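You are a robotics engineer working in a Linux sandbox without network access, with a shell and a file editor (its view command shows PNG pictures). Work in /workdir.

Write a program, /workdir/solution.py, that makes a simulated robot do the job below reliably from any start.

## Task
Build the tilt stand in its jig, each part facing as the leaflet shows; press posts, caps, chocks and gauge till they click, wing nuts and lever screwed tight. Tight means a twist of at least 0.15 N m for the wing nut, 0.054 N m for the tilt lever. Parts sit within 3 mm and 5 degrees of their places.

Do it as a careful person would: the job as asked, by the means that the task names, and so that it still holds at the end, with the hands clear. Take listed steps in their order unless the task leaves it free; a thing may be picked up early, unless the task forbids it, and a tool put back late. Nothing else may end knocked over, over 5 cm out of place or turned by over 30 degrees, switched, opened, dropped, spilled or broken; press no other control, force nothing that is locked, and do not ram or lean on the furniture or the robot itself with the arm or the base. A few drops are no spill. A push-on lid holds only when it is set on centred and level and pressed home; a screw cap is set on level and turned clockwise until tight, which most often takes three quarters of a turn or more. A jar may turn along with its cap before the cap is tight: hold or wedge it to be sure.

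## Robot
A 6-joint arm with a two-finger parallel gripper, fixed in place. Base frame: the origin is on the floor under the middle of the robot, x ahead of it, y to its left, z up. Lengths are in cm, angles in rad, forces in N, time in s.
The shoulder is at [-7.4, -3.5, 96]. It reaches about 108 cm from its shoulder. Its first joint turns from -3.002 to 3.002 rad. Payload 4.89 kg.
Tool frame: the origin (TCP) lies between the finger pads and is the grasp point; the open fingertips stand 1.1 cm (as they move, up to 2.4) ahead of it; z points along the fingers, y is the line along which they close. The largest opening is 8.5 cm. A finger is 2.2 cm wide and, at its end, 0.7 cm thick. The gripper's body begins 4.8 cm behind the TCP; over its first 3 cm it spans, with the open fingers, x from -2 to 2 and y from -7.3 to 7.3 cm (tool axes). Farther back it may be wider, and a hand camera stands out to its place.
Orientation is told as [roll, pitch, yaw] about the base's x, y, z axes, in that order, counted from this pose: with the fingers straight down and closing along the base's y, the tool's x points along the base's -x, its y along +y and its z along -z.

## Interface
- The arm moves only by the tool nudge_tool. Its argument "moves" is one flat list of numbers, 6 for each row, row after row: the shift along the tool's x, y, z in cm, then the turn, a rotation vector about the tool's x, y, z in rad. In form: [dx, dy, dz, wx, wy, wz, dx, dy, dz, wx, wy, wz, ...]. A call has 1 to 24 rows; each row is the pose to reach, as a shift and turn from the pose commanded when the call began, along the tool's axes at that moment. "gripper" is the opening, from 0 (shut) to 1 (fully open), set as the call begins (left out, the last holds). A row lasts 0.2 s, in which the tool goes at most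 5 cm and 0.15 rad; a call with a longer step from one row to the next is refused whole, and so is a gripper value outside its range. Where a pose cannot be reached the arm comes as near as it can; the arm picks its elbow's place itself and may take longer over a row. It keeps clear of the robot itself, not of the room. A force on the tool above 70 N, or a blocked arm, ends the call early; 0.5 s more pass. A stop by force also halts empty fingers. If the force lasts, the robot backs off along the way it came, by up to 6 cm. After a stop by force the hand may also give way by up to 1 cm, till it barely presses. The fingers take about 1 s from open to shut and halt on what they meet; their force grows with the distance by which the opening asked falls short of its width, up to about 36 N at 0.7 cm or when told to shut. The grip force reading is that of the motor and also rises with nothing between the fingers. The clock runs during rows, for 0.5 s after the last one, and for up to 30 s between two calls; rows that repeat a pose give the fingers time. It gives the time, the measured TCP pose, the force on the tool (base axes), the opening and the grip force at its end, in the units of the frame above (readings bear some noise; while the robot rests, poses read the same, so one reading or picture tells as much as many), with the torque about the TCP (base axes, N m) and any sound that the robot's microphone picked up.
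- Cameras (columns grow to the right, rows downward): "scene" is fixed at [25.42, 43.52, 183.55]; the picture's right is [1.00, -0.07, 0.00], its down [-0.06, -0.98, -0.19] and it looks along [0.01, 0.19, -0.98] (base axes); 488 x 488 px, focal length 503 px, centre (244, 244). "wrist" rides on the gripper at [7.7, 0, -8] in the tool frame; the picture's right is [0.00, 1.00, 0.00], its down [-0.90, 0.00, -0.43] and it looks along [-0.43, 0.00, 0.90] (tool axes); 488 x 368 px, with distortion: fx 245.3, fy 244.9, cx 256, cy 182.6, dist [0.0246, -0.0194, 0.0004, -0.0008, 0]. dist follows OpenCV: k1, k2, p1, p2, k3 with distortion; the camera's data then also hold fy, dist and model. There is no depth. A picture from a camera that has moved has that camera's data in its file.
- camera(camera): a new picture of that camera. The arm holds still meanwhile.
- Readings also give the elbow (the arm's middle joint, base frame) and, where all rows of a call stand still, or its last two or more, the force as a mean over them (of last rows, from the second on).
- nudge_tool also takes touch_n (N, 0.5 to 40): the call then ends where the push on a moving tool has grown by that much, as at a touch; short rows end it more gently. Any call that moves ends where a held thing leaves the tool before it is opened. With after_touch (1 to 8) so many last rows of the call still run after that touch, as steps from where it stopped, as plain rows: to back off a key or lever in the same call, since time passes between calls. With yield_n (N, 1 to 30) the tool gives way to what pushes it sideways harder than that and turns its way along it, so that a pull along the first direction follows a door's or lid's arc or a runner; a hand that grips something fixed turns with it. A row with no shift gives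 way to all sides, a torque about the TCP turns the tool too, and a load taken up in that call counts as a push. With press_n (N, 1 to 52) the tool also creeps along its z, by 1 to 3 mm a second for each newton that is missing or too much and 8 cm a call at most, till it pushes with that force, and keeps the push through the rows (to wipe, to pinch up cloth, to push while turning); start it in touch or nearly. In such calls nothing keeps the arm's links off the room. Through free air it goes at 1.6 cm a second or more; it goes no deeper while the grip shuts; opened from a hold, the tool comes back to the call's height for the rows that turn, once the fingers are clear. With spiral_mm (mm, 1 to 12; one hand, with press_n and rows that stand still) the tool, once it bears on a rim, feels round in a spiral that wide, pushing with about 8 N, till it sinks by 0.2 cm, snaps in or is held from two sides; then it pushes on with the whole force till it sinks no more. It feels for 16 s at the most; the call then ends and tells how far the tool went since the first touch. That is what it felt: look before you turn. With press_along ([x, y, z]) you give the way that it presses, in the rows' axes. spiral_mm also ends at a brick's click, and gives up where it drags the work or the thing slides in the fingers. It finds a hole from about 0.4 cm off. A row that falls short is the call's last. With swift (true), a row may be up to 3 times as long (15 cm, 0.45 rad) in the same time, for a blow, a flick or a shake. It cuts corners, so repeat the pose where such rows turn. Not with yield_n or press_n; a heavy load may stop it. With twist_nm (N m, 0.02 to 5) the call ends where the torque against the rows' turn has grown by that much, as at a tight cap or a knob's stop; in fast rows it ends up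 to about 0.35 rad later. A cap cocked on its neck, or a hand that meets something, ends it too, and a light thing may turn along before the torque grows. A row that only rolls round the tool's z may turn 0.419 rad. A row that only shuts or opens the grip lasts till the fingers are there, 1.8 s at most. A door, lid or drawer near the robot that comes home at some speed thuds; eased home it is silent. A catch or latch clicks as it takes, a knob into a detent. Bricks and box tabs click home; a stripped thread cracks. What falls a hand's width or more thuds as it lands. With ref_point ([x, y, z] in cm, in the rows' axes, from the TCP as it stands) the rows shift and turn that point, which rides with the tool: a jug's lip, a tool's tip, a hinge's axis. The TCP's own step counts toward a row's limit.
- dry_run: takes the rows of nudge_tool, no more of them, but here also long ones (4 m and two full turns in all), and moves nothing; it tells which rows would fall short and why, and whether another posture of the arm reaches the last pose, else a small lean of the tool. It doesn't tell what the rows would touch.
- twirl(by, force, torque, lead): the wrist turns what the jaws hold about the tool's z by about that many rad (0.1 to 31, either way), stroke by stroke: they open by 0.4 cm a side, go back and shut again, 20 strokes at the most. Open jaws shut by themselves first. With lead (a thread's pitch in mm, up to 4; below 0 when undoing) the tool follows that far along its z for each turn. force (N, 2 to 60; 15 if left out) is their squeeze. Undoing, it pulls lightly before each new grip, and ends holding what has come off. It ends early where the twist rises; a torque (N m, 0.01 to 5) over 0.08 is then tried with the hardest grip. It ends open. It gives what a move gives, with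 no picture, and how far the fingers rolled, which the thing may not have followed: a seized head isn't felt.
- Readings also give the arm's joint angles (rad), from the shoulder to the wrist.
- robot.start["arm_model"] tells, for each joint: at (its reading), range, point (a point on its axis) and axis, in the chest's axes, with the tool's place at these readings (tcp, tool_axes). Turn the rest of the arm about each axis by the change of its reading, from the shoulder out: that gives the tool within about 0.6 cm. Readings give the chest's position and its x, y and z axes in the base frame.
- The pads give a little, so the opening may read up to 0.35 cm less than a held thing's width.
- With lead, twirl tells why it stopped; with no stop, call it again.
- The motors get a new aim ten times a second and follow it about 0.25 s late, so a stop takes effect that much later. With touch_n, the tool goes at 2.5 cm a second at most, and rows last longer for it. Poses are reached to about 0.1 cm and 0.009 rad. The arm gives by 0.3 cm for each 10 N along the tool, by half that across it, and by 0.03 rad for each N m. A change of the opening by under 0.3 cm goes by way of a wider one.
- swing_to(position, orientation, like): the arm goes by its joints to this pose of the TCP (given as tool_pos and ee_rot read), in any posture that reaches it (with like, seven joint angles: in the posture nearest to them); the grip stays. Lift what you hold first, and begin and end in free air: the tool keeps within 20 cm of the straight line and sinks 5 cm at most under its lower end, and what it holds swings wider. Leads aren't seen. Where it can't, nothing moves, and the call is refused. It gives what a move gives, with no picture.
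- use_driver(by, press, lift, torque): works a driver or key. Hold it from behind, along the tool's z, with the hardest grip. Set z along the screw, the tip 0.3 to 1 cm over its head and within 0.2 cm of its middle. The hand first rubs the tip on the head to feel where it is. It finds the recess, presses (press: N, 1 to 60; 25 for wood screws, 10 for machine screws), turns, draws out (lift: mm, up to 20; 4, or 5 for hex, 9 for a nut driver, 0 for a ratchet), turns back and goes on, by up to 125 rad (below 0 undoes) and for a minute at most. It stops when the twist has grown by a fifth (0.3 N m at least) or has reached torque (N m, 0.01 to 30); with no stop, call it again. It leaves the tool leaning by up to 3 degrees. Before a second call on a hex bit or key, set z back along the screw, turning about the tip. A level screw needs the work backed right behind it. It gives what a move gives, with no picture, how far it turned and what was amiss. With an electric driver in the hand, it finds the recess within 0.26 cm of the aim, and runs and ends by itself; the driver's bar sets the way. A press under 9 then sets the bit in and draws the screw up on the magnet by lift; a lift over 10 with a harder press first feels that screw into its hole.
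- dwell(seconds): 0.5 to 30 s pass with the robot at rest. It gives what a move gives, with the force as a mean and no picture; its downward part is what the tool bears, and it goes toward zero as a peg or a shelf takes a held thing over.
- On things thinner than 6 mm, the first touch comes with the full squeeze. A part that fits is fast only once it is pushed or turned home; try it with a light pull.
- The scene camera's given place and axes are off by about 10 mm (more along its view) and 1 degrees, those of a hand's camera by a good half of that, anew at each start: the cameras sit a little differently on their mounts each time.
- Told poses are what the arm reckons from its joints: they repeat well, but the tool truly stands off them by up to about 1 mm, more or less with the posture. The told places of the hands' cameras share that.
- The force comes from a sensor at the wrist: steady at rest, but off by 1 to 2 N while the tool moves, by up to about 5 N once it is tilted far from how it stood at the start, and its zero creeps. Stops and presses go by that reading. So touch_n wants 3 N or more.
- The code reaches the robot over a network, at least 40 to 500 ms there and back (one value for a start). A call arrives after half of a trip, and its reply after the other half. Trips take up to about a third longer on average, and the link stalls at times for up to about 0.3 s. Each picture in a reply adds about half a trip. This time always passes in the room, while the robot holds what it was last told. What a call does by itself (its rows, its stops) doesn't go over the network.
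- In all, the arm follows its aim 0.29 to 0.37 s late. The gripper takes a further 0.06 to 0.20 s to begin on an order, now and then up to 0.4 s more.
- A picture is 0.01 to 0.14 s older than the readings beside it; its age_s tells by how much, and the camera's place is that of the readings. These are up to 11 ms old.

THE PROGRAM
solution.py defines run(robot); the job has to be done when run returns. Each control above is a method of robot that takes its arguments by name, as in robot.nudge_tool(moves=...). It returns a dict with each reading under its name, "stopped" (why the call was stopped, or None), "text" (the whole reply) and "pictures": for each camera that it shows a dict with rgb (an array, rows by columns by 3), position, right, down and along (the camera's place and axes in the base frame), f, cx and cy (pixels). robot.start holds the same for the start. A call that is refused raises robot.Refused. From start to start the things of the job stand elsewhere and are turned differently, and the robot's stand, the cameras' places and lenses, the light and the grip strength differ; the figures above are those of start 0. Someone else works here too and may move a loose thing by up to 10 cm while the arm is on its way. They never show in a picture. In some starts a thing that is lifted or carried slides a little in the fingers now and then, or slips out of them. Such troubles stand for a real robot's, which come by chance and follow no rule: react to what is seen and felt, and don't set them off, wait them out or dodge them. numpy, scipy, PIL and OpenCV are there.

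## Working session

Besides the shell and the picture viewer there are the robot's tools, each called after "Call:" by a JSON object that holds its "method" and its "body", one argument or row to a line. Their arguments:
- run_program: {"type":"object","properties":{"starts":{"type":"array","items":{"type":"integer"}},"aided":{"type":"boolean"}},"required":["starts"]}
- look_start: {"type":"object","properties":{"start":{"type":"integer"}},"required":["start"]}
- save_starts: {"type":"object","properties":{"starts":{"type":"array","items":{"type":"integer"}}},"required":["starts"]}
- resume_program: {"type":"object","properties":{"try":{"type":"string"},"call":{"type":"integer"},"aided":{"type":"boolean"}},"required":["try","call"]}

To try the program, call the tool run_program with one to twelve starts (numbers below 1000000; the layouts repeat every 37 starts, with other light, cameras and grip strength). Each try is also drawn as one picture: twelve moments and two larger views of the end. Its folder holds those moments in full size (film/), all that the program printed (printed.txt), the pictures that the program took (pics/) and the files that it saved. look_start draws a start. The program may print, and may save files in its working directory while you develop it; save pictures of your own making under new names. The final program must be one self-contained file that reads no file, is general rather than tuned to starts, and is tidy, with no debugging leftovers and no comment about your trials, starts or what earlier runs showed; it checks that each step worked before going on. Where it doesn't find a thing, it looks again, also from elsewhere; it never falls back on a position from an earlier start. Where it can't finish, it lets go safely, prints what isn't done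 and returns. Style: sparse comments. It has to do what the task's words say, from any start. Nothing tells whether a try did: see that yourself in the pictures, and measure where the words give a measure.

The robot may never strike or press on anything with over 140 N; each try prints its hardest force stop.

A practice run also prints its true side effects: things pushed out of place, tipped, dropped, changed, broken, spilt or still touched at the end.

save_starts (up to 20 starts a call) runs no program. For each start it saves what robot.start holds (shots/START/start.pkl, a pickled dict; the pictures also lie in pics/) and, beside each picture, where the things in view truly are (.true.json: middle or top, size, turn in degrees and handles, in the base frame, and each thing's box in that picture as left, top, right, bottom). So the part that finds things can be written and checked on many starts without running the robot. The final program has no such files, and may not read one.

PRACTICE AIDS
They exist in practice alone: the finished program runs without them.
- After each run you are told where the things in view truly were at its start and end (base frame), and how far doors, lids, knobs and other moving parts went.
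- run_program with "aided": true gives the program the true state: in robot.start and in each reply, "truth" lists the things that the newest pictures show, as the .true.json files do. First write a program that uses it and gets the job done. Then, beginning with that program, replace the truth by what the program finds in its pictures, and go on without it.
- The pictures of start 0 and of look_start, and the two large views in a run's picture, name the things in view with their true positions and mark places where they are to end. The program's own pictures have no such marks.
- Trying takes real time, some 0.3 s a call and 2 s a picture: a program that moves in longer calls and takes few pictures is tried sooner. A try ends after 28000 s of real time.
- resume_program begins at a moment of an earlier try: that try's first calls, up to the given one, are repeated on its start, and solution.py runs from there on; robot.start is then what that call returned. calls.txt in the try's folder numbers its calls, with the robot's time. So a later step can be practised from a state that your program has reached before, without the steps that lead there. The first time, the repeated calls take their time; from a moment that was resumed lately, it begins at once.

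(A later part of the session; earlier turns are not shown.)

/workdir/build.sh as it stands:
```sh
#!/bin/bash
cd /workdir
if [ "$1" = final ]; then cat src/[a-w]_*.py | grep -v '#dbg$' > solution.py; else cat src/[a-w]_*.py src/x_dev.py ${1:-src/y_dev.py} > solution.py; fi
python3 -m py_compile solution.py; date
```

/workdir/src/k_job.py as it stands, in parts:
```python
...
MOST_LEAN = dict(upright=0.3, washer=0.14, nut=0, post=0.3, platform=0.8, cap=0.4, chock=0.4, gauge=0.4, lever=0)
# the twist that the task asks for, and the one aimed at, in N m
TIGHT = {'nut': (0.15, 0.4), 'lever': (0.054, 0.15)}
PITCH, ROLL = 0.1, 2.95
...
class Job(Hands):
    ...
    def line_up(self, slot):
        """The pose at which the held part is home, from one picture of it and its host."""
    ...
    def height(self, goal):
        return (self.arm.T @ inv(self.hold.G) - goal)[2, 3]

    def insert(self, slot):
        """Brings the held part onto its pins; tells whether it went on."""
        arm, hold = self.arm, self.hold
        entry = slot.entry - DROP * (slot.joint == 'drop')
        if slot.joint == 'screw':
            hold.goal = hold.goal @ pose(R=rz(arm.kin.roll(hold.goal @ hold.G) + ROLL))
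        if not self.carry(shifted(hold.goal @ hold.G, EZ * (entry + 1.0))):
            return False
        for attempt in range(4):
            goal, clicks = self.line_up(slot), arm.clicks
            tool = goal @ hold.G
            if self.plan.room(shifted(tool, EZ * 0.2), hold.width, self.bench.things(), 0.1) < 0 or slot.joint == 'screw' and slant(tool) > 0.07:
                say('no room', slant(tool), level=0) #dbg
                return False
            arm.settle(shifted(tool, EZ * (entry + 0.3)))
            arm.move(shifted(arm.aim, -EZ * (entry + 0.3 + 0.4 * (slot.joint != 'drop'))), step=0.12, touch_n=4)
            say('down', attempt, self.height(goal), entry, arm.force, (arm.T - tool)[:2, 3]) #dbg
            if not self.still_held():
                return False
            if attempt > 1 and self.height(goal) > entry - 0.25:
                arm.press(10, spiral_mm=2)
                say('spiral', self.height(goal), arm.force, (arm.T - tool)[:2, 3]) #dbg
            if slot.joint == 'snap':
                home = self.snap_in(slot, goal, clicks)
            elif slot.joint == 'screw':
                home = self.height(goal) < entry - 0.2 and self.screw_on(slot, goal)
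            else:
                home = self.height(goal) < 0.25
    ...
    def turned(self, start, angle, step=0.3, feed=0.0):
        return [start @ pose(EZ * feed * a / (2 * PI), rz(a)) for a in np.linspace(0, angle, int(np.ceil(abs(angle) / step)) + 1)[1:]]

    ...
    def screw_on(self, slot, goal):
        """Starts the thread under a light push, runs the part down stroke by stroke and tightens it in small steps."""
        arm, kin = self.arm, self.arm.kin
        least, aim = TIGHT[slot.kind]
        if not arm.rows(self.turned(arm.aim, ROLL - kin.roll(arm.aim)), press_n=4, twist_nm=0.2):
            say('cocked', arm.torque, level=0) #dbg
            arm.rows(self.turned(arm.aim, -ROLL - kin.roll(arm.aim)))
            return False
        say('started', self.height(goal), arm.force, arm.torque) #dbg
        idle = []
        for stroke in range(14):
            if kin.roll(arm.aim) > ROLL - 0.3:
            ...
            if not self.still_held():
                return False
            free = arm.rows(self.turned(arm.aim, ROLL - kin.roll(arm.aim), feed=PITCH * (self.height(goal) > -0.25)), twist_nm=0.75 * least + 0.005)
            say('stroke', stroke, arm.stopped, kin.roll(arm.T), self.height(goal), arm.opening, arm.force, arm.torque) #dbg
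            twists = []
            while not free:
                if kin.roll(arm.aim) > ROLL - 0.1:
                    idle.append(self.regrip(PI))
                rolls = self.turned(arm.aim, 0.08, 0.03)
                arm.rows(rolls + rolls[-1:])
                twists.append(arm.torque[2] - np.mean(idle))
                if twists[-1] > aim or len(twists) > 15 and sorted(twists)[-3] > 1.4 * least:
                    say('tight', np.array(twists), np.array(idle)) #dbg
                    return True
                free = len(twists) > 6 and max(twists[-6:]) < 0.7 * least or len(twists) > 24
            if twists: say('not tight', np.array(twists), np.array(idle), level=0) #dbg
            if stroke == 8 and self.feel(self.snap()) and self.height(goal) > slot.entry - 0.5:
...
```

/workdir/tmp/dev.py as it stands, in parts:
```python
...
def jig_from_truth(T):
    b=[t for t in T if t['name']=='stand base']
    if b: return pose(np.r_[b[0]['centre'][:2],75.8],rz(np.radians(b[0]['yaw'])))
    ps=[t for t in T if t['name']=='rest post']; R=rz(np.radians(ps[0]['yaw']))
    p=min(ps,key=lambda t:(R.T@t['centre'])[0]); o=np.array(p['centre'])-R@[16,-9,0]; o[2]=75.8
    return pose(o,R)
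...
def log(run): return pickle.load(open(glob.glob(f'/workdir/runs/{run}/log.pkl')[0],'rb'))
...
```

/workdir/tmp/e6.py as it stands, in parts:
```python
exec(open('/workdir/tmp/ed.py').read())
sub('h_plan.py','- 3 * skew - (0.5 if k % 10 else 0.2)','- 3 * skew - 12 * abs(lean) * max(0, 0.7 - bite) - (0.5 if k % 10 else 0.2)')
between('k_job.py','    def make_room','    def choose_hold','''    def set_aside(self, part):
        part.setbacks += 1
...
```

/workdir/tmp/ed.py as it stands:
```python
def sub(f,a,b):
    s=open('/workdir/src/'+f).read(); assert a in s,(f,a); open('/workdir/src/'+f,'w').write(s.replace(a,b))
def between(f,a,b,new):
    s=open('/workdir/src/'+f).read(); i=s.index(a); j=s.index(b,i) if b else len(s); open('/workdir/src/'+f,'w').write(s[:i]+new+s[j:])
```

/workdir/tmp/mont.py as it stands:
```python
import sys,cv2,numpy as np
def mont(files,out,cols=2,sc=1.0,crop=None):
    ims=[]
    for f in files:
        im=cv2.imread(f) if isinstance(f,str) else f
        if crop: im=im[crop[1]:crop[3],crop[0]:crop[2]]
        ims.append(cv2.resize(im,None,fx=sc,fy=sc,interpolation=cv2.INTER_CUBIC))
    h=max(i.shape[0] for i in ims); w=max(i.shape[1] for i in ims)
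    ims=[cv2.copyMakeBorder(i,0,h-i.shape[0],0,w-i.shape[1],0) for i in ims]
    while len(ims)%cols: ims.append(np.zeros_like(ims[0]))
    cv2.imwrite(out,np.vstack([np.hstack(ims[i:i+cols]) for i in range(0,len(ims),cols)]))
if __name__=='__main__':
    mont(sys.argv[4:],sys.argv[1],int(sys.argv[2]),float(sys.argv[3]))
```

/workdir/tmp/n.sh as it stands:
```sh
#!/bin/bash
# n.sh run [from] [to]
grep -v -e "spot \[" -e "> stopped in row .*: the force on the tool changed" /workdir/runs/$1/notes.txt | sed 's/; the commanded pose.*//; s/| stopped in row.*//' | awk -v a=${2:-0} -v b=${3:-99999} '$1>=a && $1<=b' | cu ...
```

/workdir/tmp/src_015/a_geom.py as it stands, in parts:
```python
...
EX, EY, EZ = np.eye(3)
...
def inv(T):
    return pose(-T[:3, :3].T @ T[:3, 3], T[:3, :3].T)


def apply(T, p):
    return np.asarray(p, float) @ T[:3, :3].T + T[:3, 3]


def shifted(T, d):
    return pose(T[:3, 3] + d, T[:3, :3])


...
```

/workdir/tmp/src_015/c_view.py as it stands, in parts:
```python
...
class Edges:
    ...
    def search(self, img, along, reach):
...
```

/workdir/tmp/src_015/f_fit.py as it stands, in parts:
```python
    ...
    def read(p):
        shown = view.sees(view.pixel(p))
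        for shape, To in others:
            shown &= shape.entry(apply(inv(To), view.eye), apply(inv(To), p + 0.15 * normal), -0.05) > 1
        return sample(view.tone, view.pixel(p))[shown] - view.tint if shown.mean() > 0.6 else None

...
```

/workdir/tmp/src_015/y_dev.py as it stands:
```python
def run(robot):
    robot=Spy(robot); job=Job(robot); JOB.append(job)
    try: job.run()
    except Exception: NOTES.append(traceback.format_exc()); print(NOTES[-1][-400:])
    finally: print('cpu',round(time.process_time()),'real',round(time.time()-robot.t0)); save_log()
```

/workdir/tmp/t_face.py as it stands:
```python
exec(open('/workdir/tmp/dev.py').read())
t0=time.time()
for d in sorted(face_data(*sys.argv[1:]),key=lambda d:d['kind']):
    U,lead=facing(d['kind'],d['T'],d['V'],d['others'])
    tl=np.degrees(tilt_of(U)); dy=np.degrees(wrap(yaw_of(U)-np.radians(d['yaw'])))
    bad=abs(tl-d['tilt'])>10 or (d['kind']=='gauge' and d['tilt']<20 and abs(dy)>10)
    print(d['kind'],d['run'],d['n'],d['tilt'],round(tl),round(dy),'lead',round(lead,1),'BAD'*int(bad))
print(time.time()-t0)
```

View /workdir/tmp/a.png

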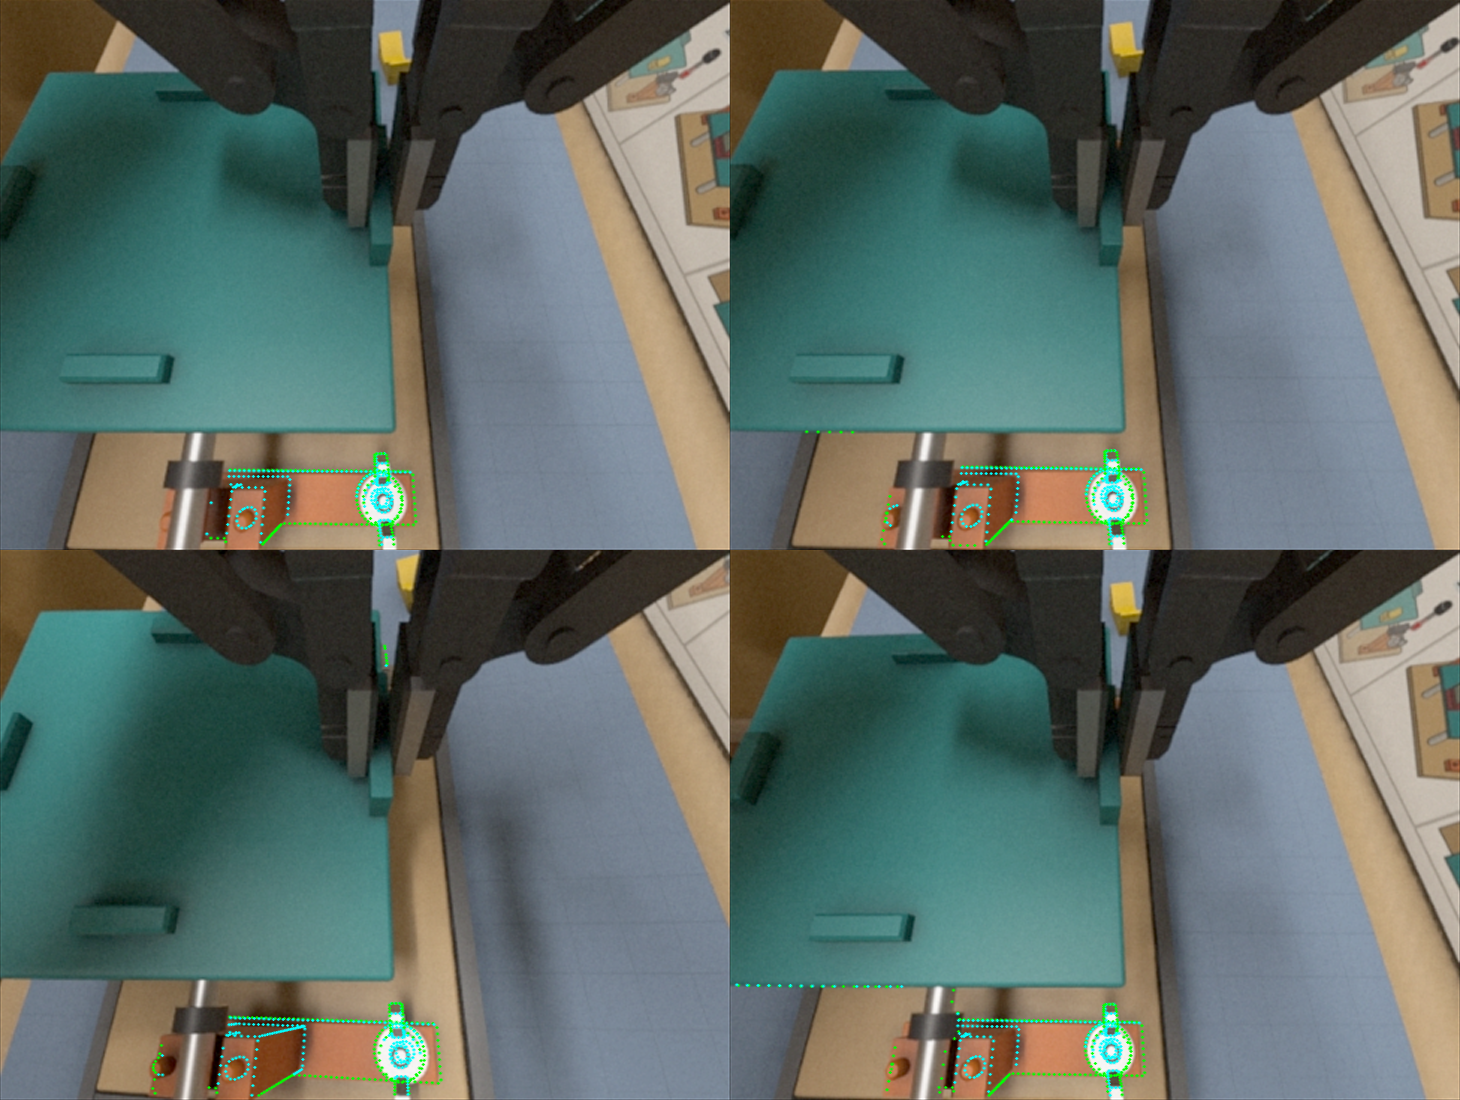

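```bash
cd /workdir && cat > tmp/downs.py <<'EOF'
import sys,glob,re,collections
D=collections.defaultdict(list)
for f in sorted(sum((glob.glob(f'/workdir/runs/{a}*/notes.txt') for a in sys.argv[1:]),[])):
    seq=[]
    for l in open(f):
        m=re.search(r' down (\d) (\S+)',l)
        if m: seq.append(round(float(m[2]),2))
        if ' spiral ' in l: seq.append('s')
        m=re.search(r'(SITS|PUT BACK) (?:left |right |wing )*(\w+)',l)
        if m and seq: D[m[2]].append((f.split('/')[-2][4:].replace('start',''),seq,m[1][0])); seq=[]
for k,v in D.items(): print(k,len(v),'first',sum(len(s)==1 and r=='S' for _,s,r in v),[(n,s,r) for n,s,r in v if len(s)>1 or r!='S'])
EOF
python3 tmp/downs.py 014 015; cat > tmp/t4.py <<'EOF'
exec(open('/workdir/tmp/dev.py').read())
L=log('015_start34'); J=jig_from_truth(L[0][1]['truth'])
for t,o in L[1:]:
    if 'tool_pos' in o and (362<=o['_n']<=382 or 420<=o['_n']<=438): print(o['_n'],[k for k in o['_kw'] if k!='moves'],apply(inv(J),o['tool_pos']),np.array(o['force'])@J[:3,:3],np.array(o['torque'])@J[:3,:3])
EOF
python3 tmp/t4.py
```

```text
upright 44 first 36 [('0', [2.07, 0.06], 'S'), ('0', [2.11, 0.11], 'S'), ('10', [2.16, 0.14], 'S'), ('14', [2.17, 0.1], 'S'), ('7', [2.12, 2.14, 0.09], 'S'), ('0', [1.83, 1.94, -0.07], 'S'), ('26', [2.12, 0.03], 'S'), ('29', [0.9, -0.02], 'S')]
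post 32 first 32 []
platform 18 first 13 [('18', [0.78, -0.25], 'S'), ('23', [0.84, 0.75, 0.17], 'S'), ('7', [0.92, 0.11], 'S'), ('34', [0.88, 0.98, 0.86, 's', 0.52], 'P'), ('34', [0.77, 0.69, -0.07], 'S')]
cap 31 first 30 [('3', [0.54, 0.6, 0.62, 's', 0.59, 's', -0.15], 'S')]
chock 29 first 29 []
gauge 14 first 14 []
lever 13 first 13 []
washer 28 first 21 [('0', [0.73, 0.76, 0.05], 'S'), ('15', [0.71, -0.01], 'S'), ('16', [0.57, 0.1], 'S'), ('26', [0.77, -0.06], 'S'), ('31', [0.78, 0.68, 0.65, 's'], 'S'), ('34', [0.58, -0.07], 'S'), ('8', [0.6, 0.48, 0.03], 'S')]
nut 23 first 22 [('14', [0.88, 0.62], 'S')]
363 [] [ 0.076  4.958 11.02 ] [-0.495  0.919 -2.6  ] [-0.007 -0.049  0.01 ]
364 [] [ 0.083  4.937 10.97 ] [-0.071  0.636 -2.8  ] [ 0.028 -0.     0.   ]
365 [] [ 0.076  4.944 11.01 ] [ 0.     0.849 -2.7  ] [0.    0.014 0.   ]
366 [] [-0.044  4.951 10.99 ] [ 0.424  0.566 -2.4  ] [0.035 0.064 0.   ]
367 ['touch_n'] [ 0.012  4.951 10.45 ] [-0.141 -0.141 -2.   ] [-0.014  0.014  0.07 ]
368 ['touch_n'] [ 0.012  4.965 11.27 ] [ 0.    0.99 -2.9 ] [-0.021 -0.007 -0.01 ]
370 [] [-0.129  4.965 10.95 ] [ 0.283  0.849 -2.5  ] [0.    0.057 0.   ]
371 [] [ 0.026  4.994 10.88 ] [-0.071  0.212 -2.6  ] [0.092 0.007 0.   ]
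372 [] [-0.03   4.937 10.99 ] [ 0.141  0.849 -2.9  ] [ 0.007  0.035 -0.01 ]
373 [] [-0.016  4.937 10.91 ] [ 0.212  0.778 -2.9  ] [0.014 0.014 0.   ]
374 ['touch_n'] [-0.023  4.944 10.48 ] [ 0.212  0.212 -2.6  ] [0.049 0.064 0.   ]
375 ['touch_n'] [-0.037  4.958 11.18 ] [ 0.283  0.566 -3.3  ] [ 0.042  0.042 -0.01 ]
377 [] [-0.016  4.923 10.9  ] [ 0.     0.849 -2.7  ] [0.007 0.007 0.   ]
378 [] [-0.023  4.93  10.95 ] [ 0.071  1.061 -2.7  ] [-0.028  0.014  0.   ]
379 [] [-0.129  4.994 10.98 ] [ 0.354  0.778 -2.8  ] [ 0.021  0.035 -0.01 ]
380 [] [-0.073  4.866 10.93 ] [ 0.424  0.849 -2.9  ] [0.014 0.071 0.   ]
381 ['touch_n'] [-0.037  4.93  10.37 ] [ 0.212  0.919 -1.6  ] [-0.071  0.099  0.02 ]
382 ['press_n', 'press_along', 'spiral_mm'] [-0.009  5.411  9.04 ] [0.424 1.131 0.8  ] [-0.184 -0.014  0.01 ]
420 [] [-0.2    4.881 11.23 ] [-0.141  0.566 -2.5  ] [ 0.049 -0.007  0.   ]
421 [] [-0.15   5.029 11.27 ] [ 0.     0.566 -2.5  ] [ 0.057  0.014 -0.01 ]
422 [] [-0.179  4.93  11.3  ] [-0.283  0.99  -2.6  ] [-0.021 -0.035  0.   ]
423 ['touch_n'] [-0.101  4.923 10.68 ] [ 0.071  1.202 -2.2  ] [ 0.     0.057 -0.03 ]
424 ['touch_n'] [-0.157  4.866 11.58 ] [-0.212  0.778 -3.3  ] [ 0.014 -0.028  0.   ]
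426 [] [-0.115  4.994 11.26 ] [ 0.283  0.566 -2.7  ] [ 0.028  0.028 -0.01 ]
427 [] [-0.186  4.895 11.34 ] [ 0.     0.424 -2.5  ] [ 0.057 -0.    -0.01 ]
428 [] [-0.172  4.937 11.31 ] [-0.071  0.636 -2.6  ] [ 0.028 -0.     0.   ]
429 [] [-0.136  5.043 11.28 ] [ 0.     0.424 -3.2  ] [0.064 0.007 0.   ]
430 ['touch_n'] [-0.172  4.98  10.58 ] [ 0.141  1.273 -2.4  ] [-0.035  0.021  0.03 ]
431 ['touch_n'] [-0.186  5.008 11.52 ] [-0.283  0.849 -2.9  ] [-0.014 -0.042 -0.01 ]
433 [] [-0.087  5.008 11.4  ] [-0.071  0.636 -2.8  ] [ 0.028 -0.014 -0.01 ]
434 [] [-0.164  4.888 11.21 ] [-0.283  0.99  -2.8  ] [-0.014 -0.028  0.   ]
435 [] [-0.157  4.951 11.31 ] [-0.283  0.566 -2.7  ] [ 0.042 -0.028  0.   ]
436 [] [-0.143  4.965 11.35 ] [ 0.     0.566 -3.1  ] [ 0.028  0.014 -0.01 ]
437 ['touch_n'] [-0.065  4.972  9.83 ] [-0.141  1.414 -1.6  ] [ 0.028 -0.099  0.07 ]
438 ['gripper'] [-0.065  4.972  9.84 ] [-0.141  0.566 -0.6  ] [-0.106 -0.035 -0.01 ]
```

```bash
cd /workdir && cat > tmp/e7.py <<'EOF'
exec(open('/workdir/tmp/ed.py').read())
sub('k_job.py','''        for attempt in range(4):
            goal, clicks = self.line_up(slot), arm.clicks
            tool = goal @ hold.G
''','''        # the platform's collars leave little play, and it would twist in the fingers if it felt its way
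        for attempt, aside in enumerate((0, 0.1, -0.1, 0, 0.17, -0.17) if slot.kind == 'platform' else (0, 0, 0, 0)):
            goal, clicks = self.line_up(slot), arm.clicks
            tool = shifted(goal @ hold.G, EX * aside)
''')
sub('k_job.py',"if attempt > 1 and self.height(goal) > entry - 0.25:","if attempt > 1 and self.height(goal) > entry - 0.25 and slot.kind != 'platform':")
EOF
python3 tmp/e7.py; grep -h " tight " runs/015*/notes.txt | cut -c1-150; grep -h "audit" runs/015*/notes.txt | awk '{n=$(NF-1)/($NF+0.01); if (n<0.6) print}' | cut -c1-80; grep -h " sound " runs/015*/notes.txt | cut -c1-60 | paste - -; python3 tmp/mk_face.py 015 > /dev/null; python3 tmp/t_face.py 015 | tail -12
```

```text
219 t382 tight [0.168 0.198 0.248 0.278 0.338 0.378 0.458] [-0.01 -0.01 0 -0 0.01 0.02]
233 t431 tight [0.09 0.13 0.2 0.21 0.24 0.32 0.36 0.41] [-0 0 0.01 0.01 -0.01 -0.01]
310 t590 tight [0.118 0.158 0.188 0.248 0.318 0.338 0.388 0.468] [-0 -0 0 0.01 0 -0]
194 t358 tight [0.1 0.12 0.16 0.22 0.26 0.31 0.34 0.39 0.47] [0.01 0.01 0.01 0.02 0.02 -0.01]
247 t478 tight [0.152 0.162 0.162 0.262 0.272 0.272 0.412] [0.01 0.02 0 0.02 0 -0]
558 t988 tight [0.083 0.103 0.103 0.323] [-0.01 -0.01 -0.02 -0.01]
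280 t500 tight [0.128 0.158 0.218 0.248 0.318 0.398 0.408] [-0.01 -0.01 -0 -0.01 -0 -0.02]
255 t440 tight [0.123 0.163 0.203 0.253 0.293 0.393 0.423] [0.02 0.03 0.02 0.03 0.03 0.03]
314 t565 tight [0.108 0.168 0.188 0.258 0.298 0.398 0.408] [0.02 0.02 0.03 0.02 0.02 0.02]
612 t1017 tight [0.078 0.097 0.097 0.287] [0 -0.01 -0.01 -0.01]
189 t385 tight [0.155 0.195 0.225 0.265 0.335 0.455] [0.01 0.02 0.03 0 0.01 0.02]
243 t516 tight [0.155 0.205 0.225 0.285 0.315 0.375 0.425] [0.01 0.01 0 0.02 0.02 0.03]
592 t1138 tight [0.075 0.085 0.095 0.165] [0 -0.02 -0.01 -0.03]
198 t368 tight [0.158 0.208 0.218 0.268 0.348 0.388 0.418] [0.03 0.01 0.03 0.03 0.02 0.01]
251 t492 tight [0.145 0.215 0.255 0.295 0.375 0.395 0.435] [0.02 0.02 -0 0.02 0.02 0.01]
223 t439 tight [0.155 0.145 0.185 0.225 0.275 0.335 0.405] [-0 0.01 0.01 -0.01 0.02 -0]
274 t564 tight [0.197 0.187 0.237 0.277 0.327 0.357 0.447] [0.01 0 0.01 0.01 -0.01 0]
558 t1063 tight [0.073 0.092 0.103 0.243] [0.02 0 0 0.01]
265 t576 tight [0.125 0.145 0.205 0.245 0.315 0.365 0.425] [0.03 0.01 0.02 -0 0.02 0.01]
230 t432 tight [0.167 0.187 0.267 0.257 0.327 0.407] [0.02 0.01 0.03 0.01 0.04 0.03]
281 t563 tight [0.152 0.172 0.242 0.312 0.362 0.402] [0 0.03 0.01 0.02 0.02 0.03]
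569 t1052 tight [0.047 0.117 0.107 0.157] [0.03 0.01 -0 0.01]
205 t376 tight [0.117 0.147 0.197 0.217 0.277 0.327 0.397 0.437] [0.02 0.01 0.01 0.01 0.01 0.02]
280 t531 tight [0.113 0.183 0.193 0.243 0.283 0.343 0.493] [0 0.01 -0 0.02 0.01 0]
659 t1140 tight [0.058 0.087 0.088 0.148 0.317] [0.01 -0.01 0 0.01]
196 t420 tight [0.19 0.22 0.24 0.3 0.37 0.4] [-0.01 0.01 0 -0.01 0 0.01]
567 t998 audit left post 0 0
567 t998 audit right post 0 0
621 t1028 audit left post 0 0
621 t1028 audit right post 0 0
601 t1150 audit right washer 26 47
601 t1150 audit left post 0 0
601 t1150 audit right post 0 0
567 t1075 audit left post 0 0
567 t1075 audit right post 0 0
578 t1063 audit left post 0 0
668 t1152 audit left post 0 0
668 t1152 audit right post 0 0
29 t58 sound 0.133 [0 -0.4 0.6]	30 t59 sound 0.123 [-0.69 -1.4 4.73]
29 t60 sound -0.019 [-0.141 0 0.8]	30 t61 sound -0.019 [-0.283 -1.145 4.48]
29 t55 sound 0.046 [-0.501 -0.399 0.9]	30 t57 sound 0.036 [-1.182 -1.368 5.11]
29 t57 sound 0.003 [-0.141 -0.566 1.2]	30 t59 sound -0.007 [-0.657 -1.337 4.08]
29 t56 sound 0.174 [0.283 -0.566 0.7]	30 t57 sound 0.164 [-0.438 -1.301 4.82]
29 t65 sound -0.034 [-0.141 0.566 -0.3]	30 t67 sound -0.034 [-0.778 -1.471 4.96]
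29 t56 sound -0.016 [-0.1 0 0.6]	30 t58 sound -0.016 [-0.811 -0.929 4.57]
29 t62 sound 0.067 [0.071 0.778 -0.1]	30 t63 sound 0.067 [-0.445 -1.054 5.06]
29 t76 sound 0.018 [0.1 0.8 0.1]	30 t78 sound 0.018 [-0.42 -0.63 5.08]
29 t63 sound 0.198 [-0.7 -0.1 0.4]	30 t65 sound 0.198 [-1.789 -1.111 4.58]
29 t58 sound 0.032 [0.071 0.212 0.6]	30 t59 sound 0.032 [-0.581 -0.862 4.94]
29 t69 sound 0.135 [0.424 -0.283 -1]	30 t71 sound 0.125 [-0.637 -1.527 5.25]
cap 015_start32 425 0 0 180 lead 5.0 
cap 015_start34 446 90 90 -179 lead 1.9 
cap 015_start34 452 90 90 1 lead 1.4 
cap 015_start34 479 90 90 178 lead 3.4 
cap 015_start34 506 0 2 0 lead 7.6 
gauge 015_start14 472 0 1 0 lead 8.0 
gauge 015_start16 548 0 0 0 lead 8.0 
gauge 015_start20 505 0 0 0 lead 6.4 
gauge 015_start29 493 0 0 0 lead 8.0 
gauge 015_start32 507 0 2 -1 lead 3.6 
gauge 015_start34 595 0 0 0 lead 8.0 
5.779049873352051
```

```bash
cd /workdir && cat > tmp/e8.py <<'EOF'
exec(open('/workdir/tmp/ed.py').read())
sub('k_job.py',"""# the twist that the task asks for, and the one aimed at, in N m
TIGHT = {'nut': (0.15, 0.4), 'lever': (0.054, 0.15)}""","""# the twist that the task asks for and the one aimed at, in N m, and the turn by which it is approached
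TIGHT = {'nut': (0.15, 0.4, 0.08), 'lever': (0.054, 0.135, 0.045)}""")
sub('k_job.py',"least, aim = TIGHT[slot.kind]","least, aim, step = TIGHT[slot.kind]")
sub('k_job.py',"rolls = self.turned(arm.aim, 0.08, 0.03)","rolls = self.turned(arm.aim, step, 0.03)")
EOF
python3 tmp/e8.py; W=170 tmp/n.sh 015_start34 441 525; cat tmp/t_face.py; python3 tmp/t_face.py 015 | grep -v " 0 0 0 " | head -40
```

```text
446 t780 inspect cap 87 0.73 1.91 [-35.576 -3.062 -1.125] 1.571
452 t788 inspect cap 212 0.77 6.267 [-35.592 -3.061 -1.117] 1.571
452 t788 plan False 3.58 4.78 4.78 value -1.93 slant 0.524 0.627 G [-2.132 0 1.881] to [-30 2.276 0.281] 0.42
454 t795 last look [0.013 -0.002 0.048 -0.001 0.005 0.001] 82 88
465 t809 grip cap 3.58 3.58 0.044 0.008 [-0.784 0.39 -0.4]
468 t815 feel 39 0.7 [-0.07 -0.033 -0.082 0.001 0.068 0.004]
471 t820 set down 0.068 [-0.848 0.284 -0.8]
479 t832 inspect cap 101 0.76 3.35 [-35.257 -14.899 -1.126] 1.571
479 t832 plan True 3.58 4.78 4.78 value -2.672 slant 1.178 0.389 G [-1.467 0 2.102] to [-8.787 0.107 6.567] 0.004
481 t837 last look [0.015 0.026 0.058 -0.002 -0.008 0] 71 84
488 t847 grip cap 3.58 3.58 -0.02 -0.023 [-2.113 0.943 1.92]
492 t858 feel 54 0.86 [0.105 -0 -0.1 -0.003 -0.007 0.002]
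492 t858 host [0.016 -0.109 -0.097 -0.001 -0.001 0.003] 223 284
497 t866    > heard: snap 
497 t866 down 0 0.012 0.6 [-1.2 1.628 -0.4] [-0.052 0.007]
500 t868 SITS left cap [0.014 -0.1 -0.094 -0.001 0 0] 75 84
506 t877 inspect cap 106 0.8 7.566 [-30.024 2.365 0.608] 0.031
506 t877 plan True 3.58 4.78 4.78 value -0.473 slant 0.031 0.001 G [0 0 2.744] to [8.833 0.13 6.586] 0.001
508 t881 last look [0.023 0.012 0.002 0 -0.002 0.004] 67 82
519 t895 grip cap 3.58 3.58 -0.013 0.001 [-0.487 0.927 -0.55]
522 t901 feel 54 0.85 [-0.047 0.005 0.031 0 -0.025 -0.002]
522 t901 host [-0.069 -0.107 -0.022 0 -0.001 0.001] 68 89
exec(open('/workdir/tmp/dev.py').read())
t0=time.time()
for d in sorted(face_data(*sys.argv[1:]),key=lambda d:d['kind']):
    U,lead=facing(d['kind'],d['T'],d['V'],d['others'])
    tl=np.degrees(tilt_of(U)); dy=np.degrees(wrap(yaw_of(U)-np.radians(d['yaw'])))
    bad=abs(tl-d['tilt'])>10 or (d['kind']=='gauge' and d['tilt']<20 and abs(dy)>10)
    print(d['kind'],d['run'],d['n'],d['tilt'],round(tl),round(dy),'lead',round(lead,1),'BAD'*int(bad))
print(time.time()-t0)
cap 015_start10 407 0 0 180 lead 10.3 
cap 015_start14 341 0 0 180 lead 8.4 
cap 015_start14 370 37 37 -179 lead 8.7 
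cap 015_start14 394 0 0 180 lead 8.8 
cap 015_start16 435 0 0 -180 lead 8.7 
cap 015_start16 465 0 2 0 lead 7.5 
cap 015_start20 368 35 33 175 lead 3.6 
cap 015_start20 391 0 0 -180 lead 4.2 
cap 015_start26 371 180 180 179 lead 13.6 
cap 015_start26 391 180 180 -96 lead 13.6 
cap 015_start26 416 180 180 3 lead 13.6 
cap 015_start26 435 180 180 -80 lead 13.6 
cap 015_start26 458 180 180 92 lead 13.8 
cap 015_start26 478 180 180 61 lead 13.7 
cap 015_start26 501 180 180 -12 lead 13.6 
cap 015_start26 525 180 180 -56 lead 13.6 
cap 015_start26 549 180 180 -64 lead 13.7 
cap 015_start26 574 180 180 -37 lead 13.6 
cap 015_start26 598 180 180 -26 lead 13.6 
cap 015_start26 621 180 180 -85 lead 13.6 
cap 015_start29 386 0 0 179 lead 5.1 
cap 015_start32 400 90 90 -177 lead 10.3 
cap 015_start32 425 0 0 180 lead 5.0 
cap 015_start34 446 90 90 -179 lead 1.9 
cap 015_start34 452 90 90 1 lead 1.4 
cap 015_start34 479 90 90 178 lead 3.4 
cap 015_start34 506 0 2 0 lead 7.6 
gauge 015_start14 472 0 1 0 lead 8.0 
gauge 015_start32 507 0 2 -1 lead 3.6 
5.487144708633423
```

```bash
cd /workdir && ./build.sh
```

```text
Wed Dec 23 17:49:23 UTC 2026
```

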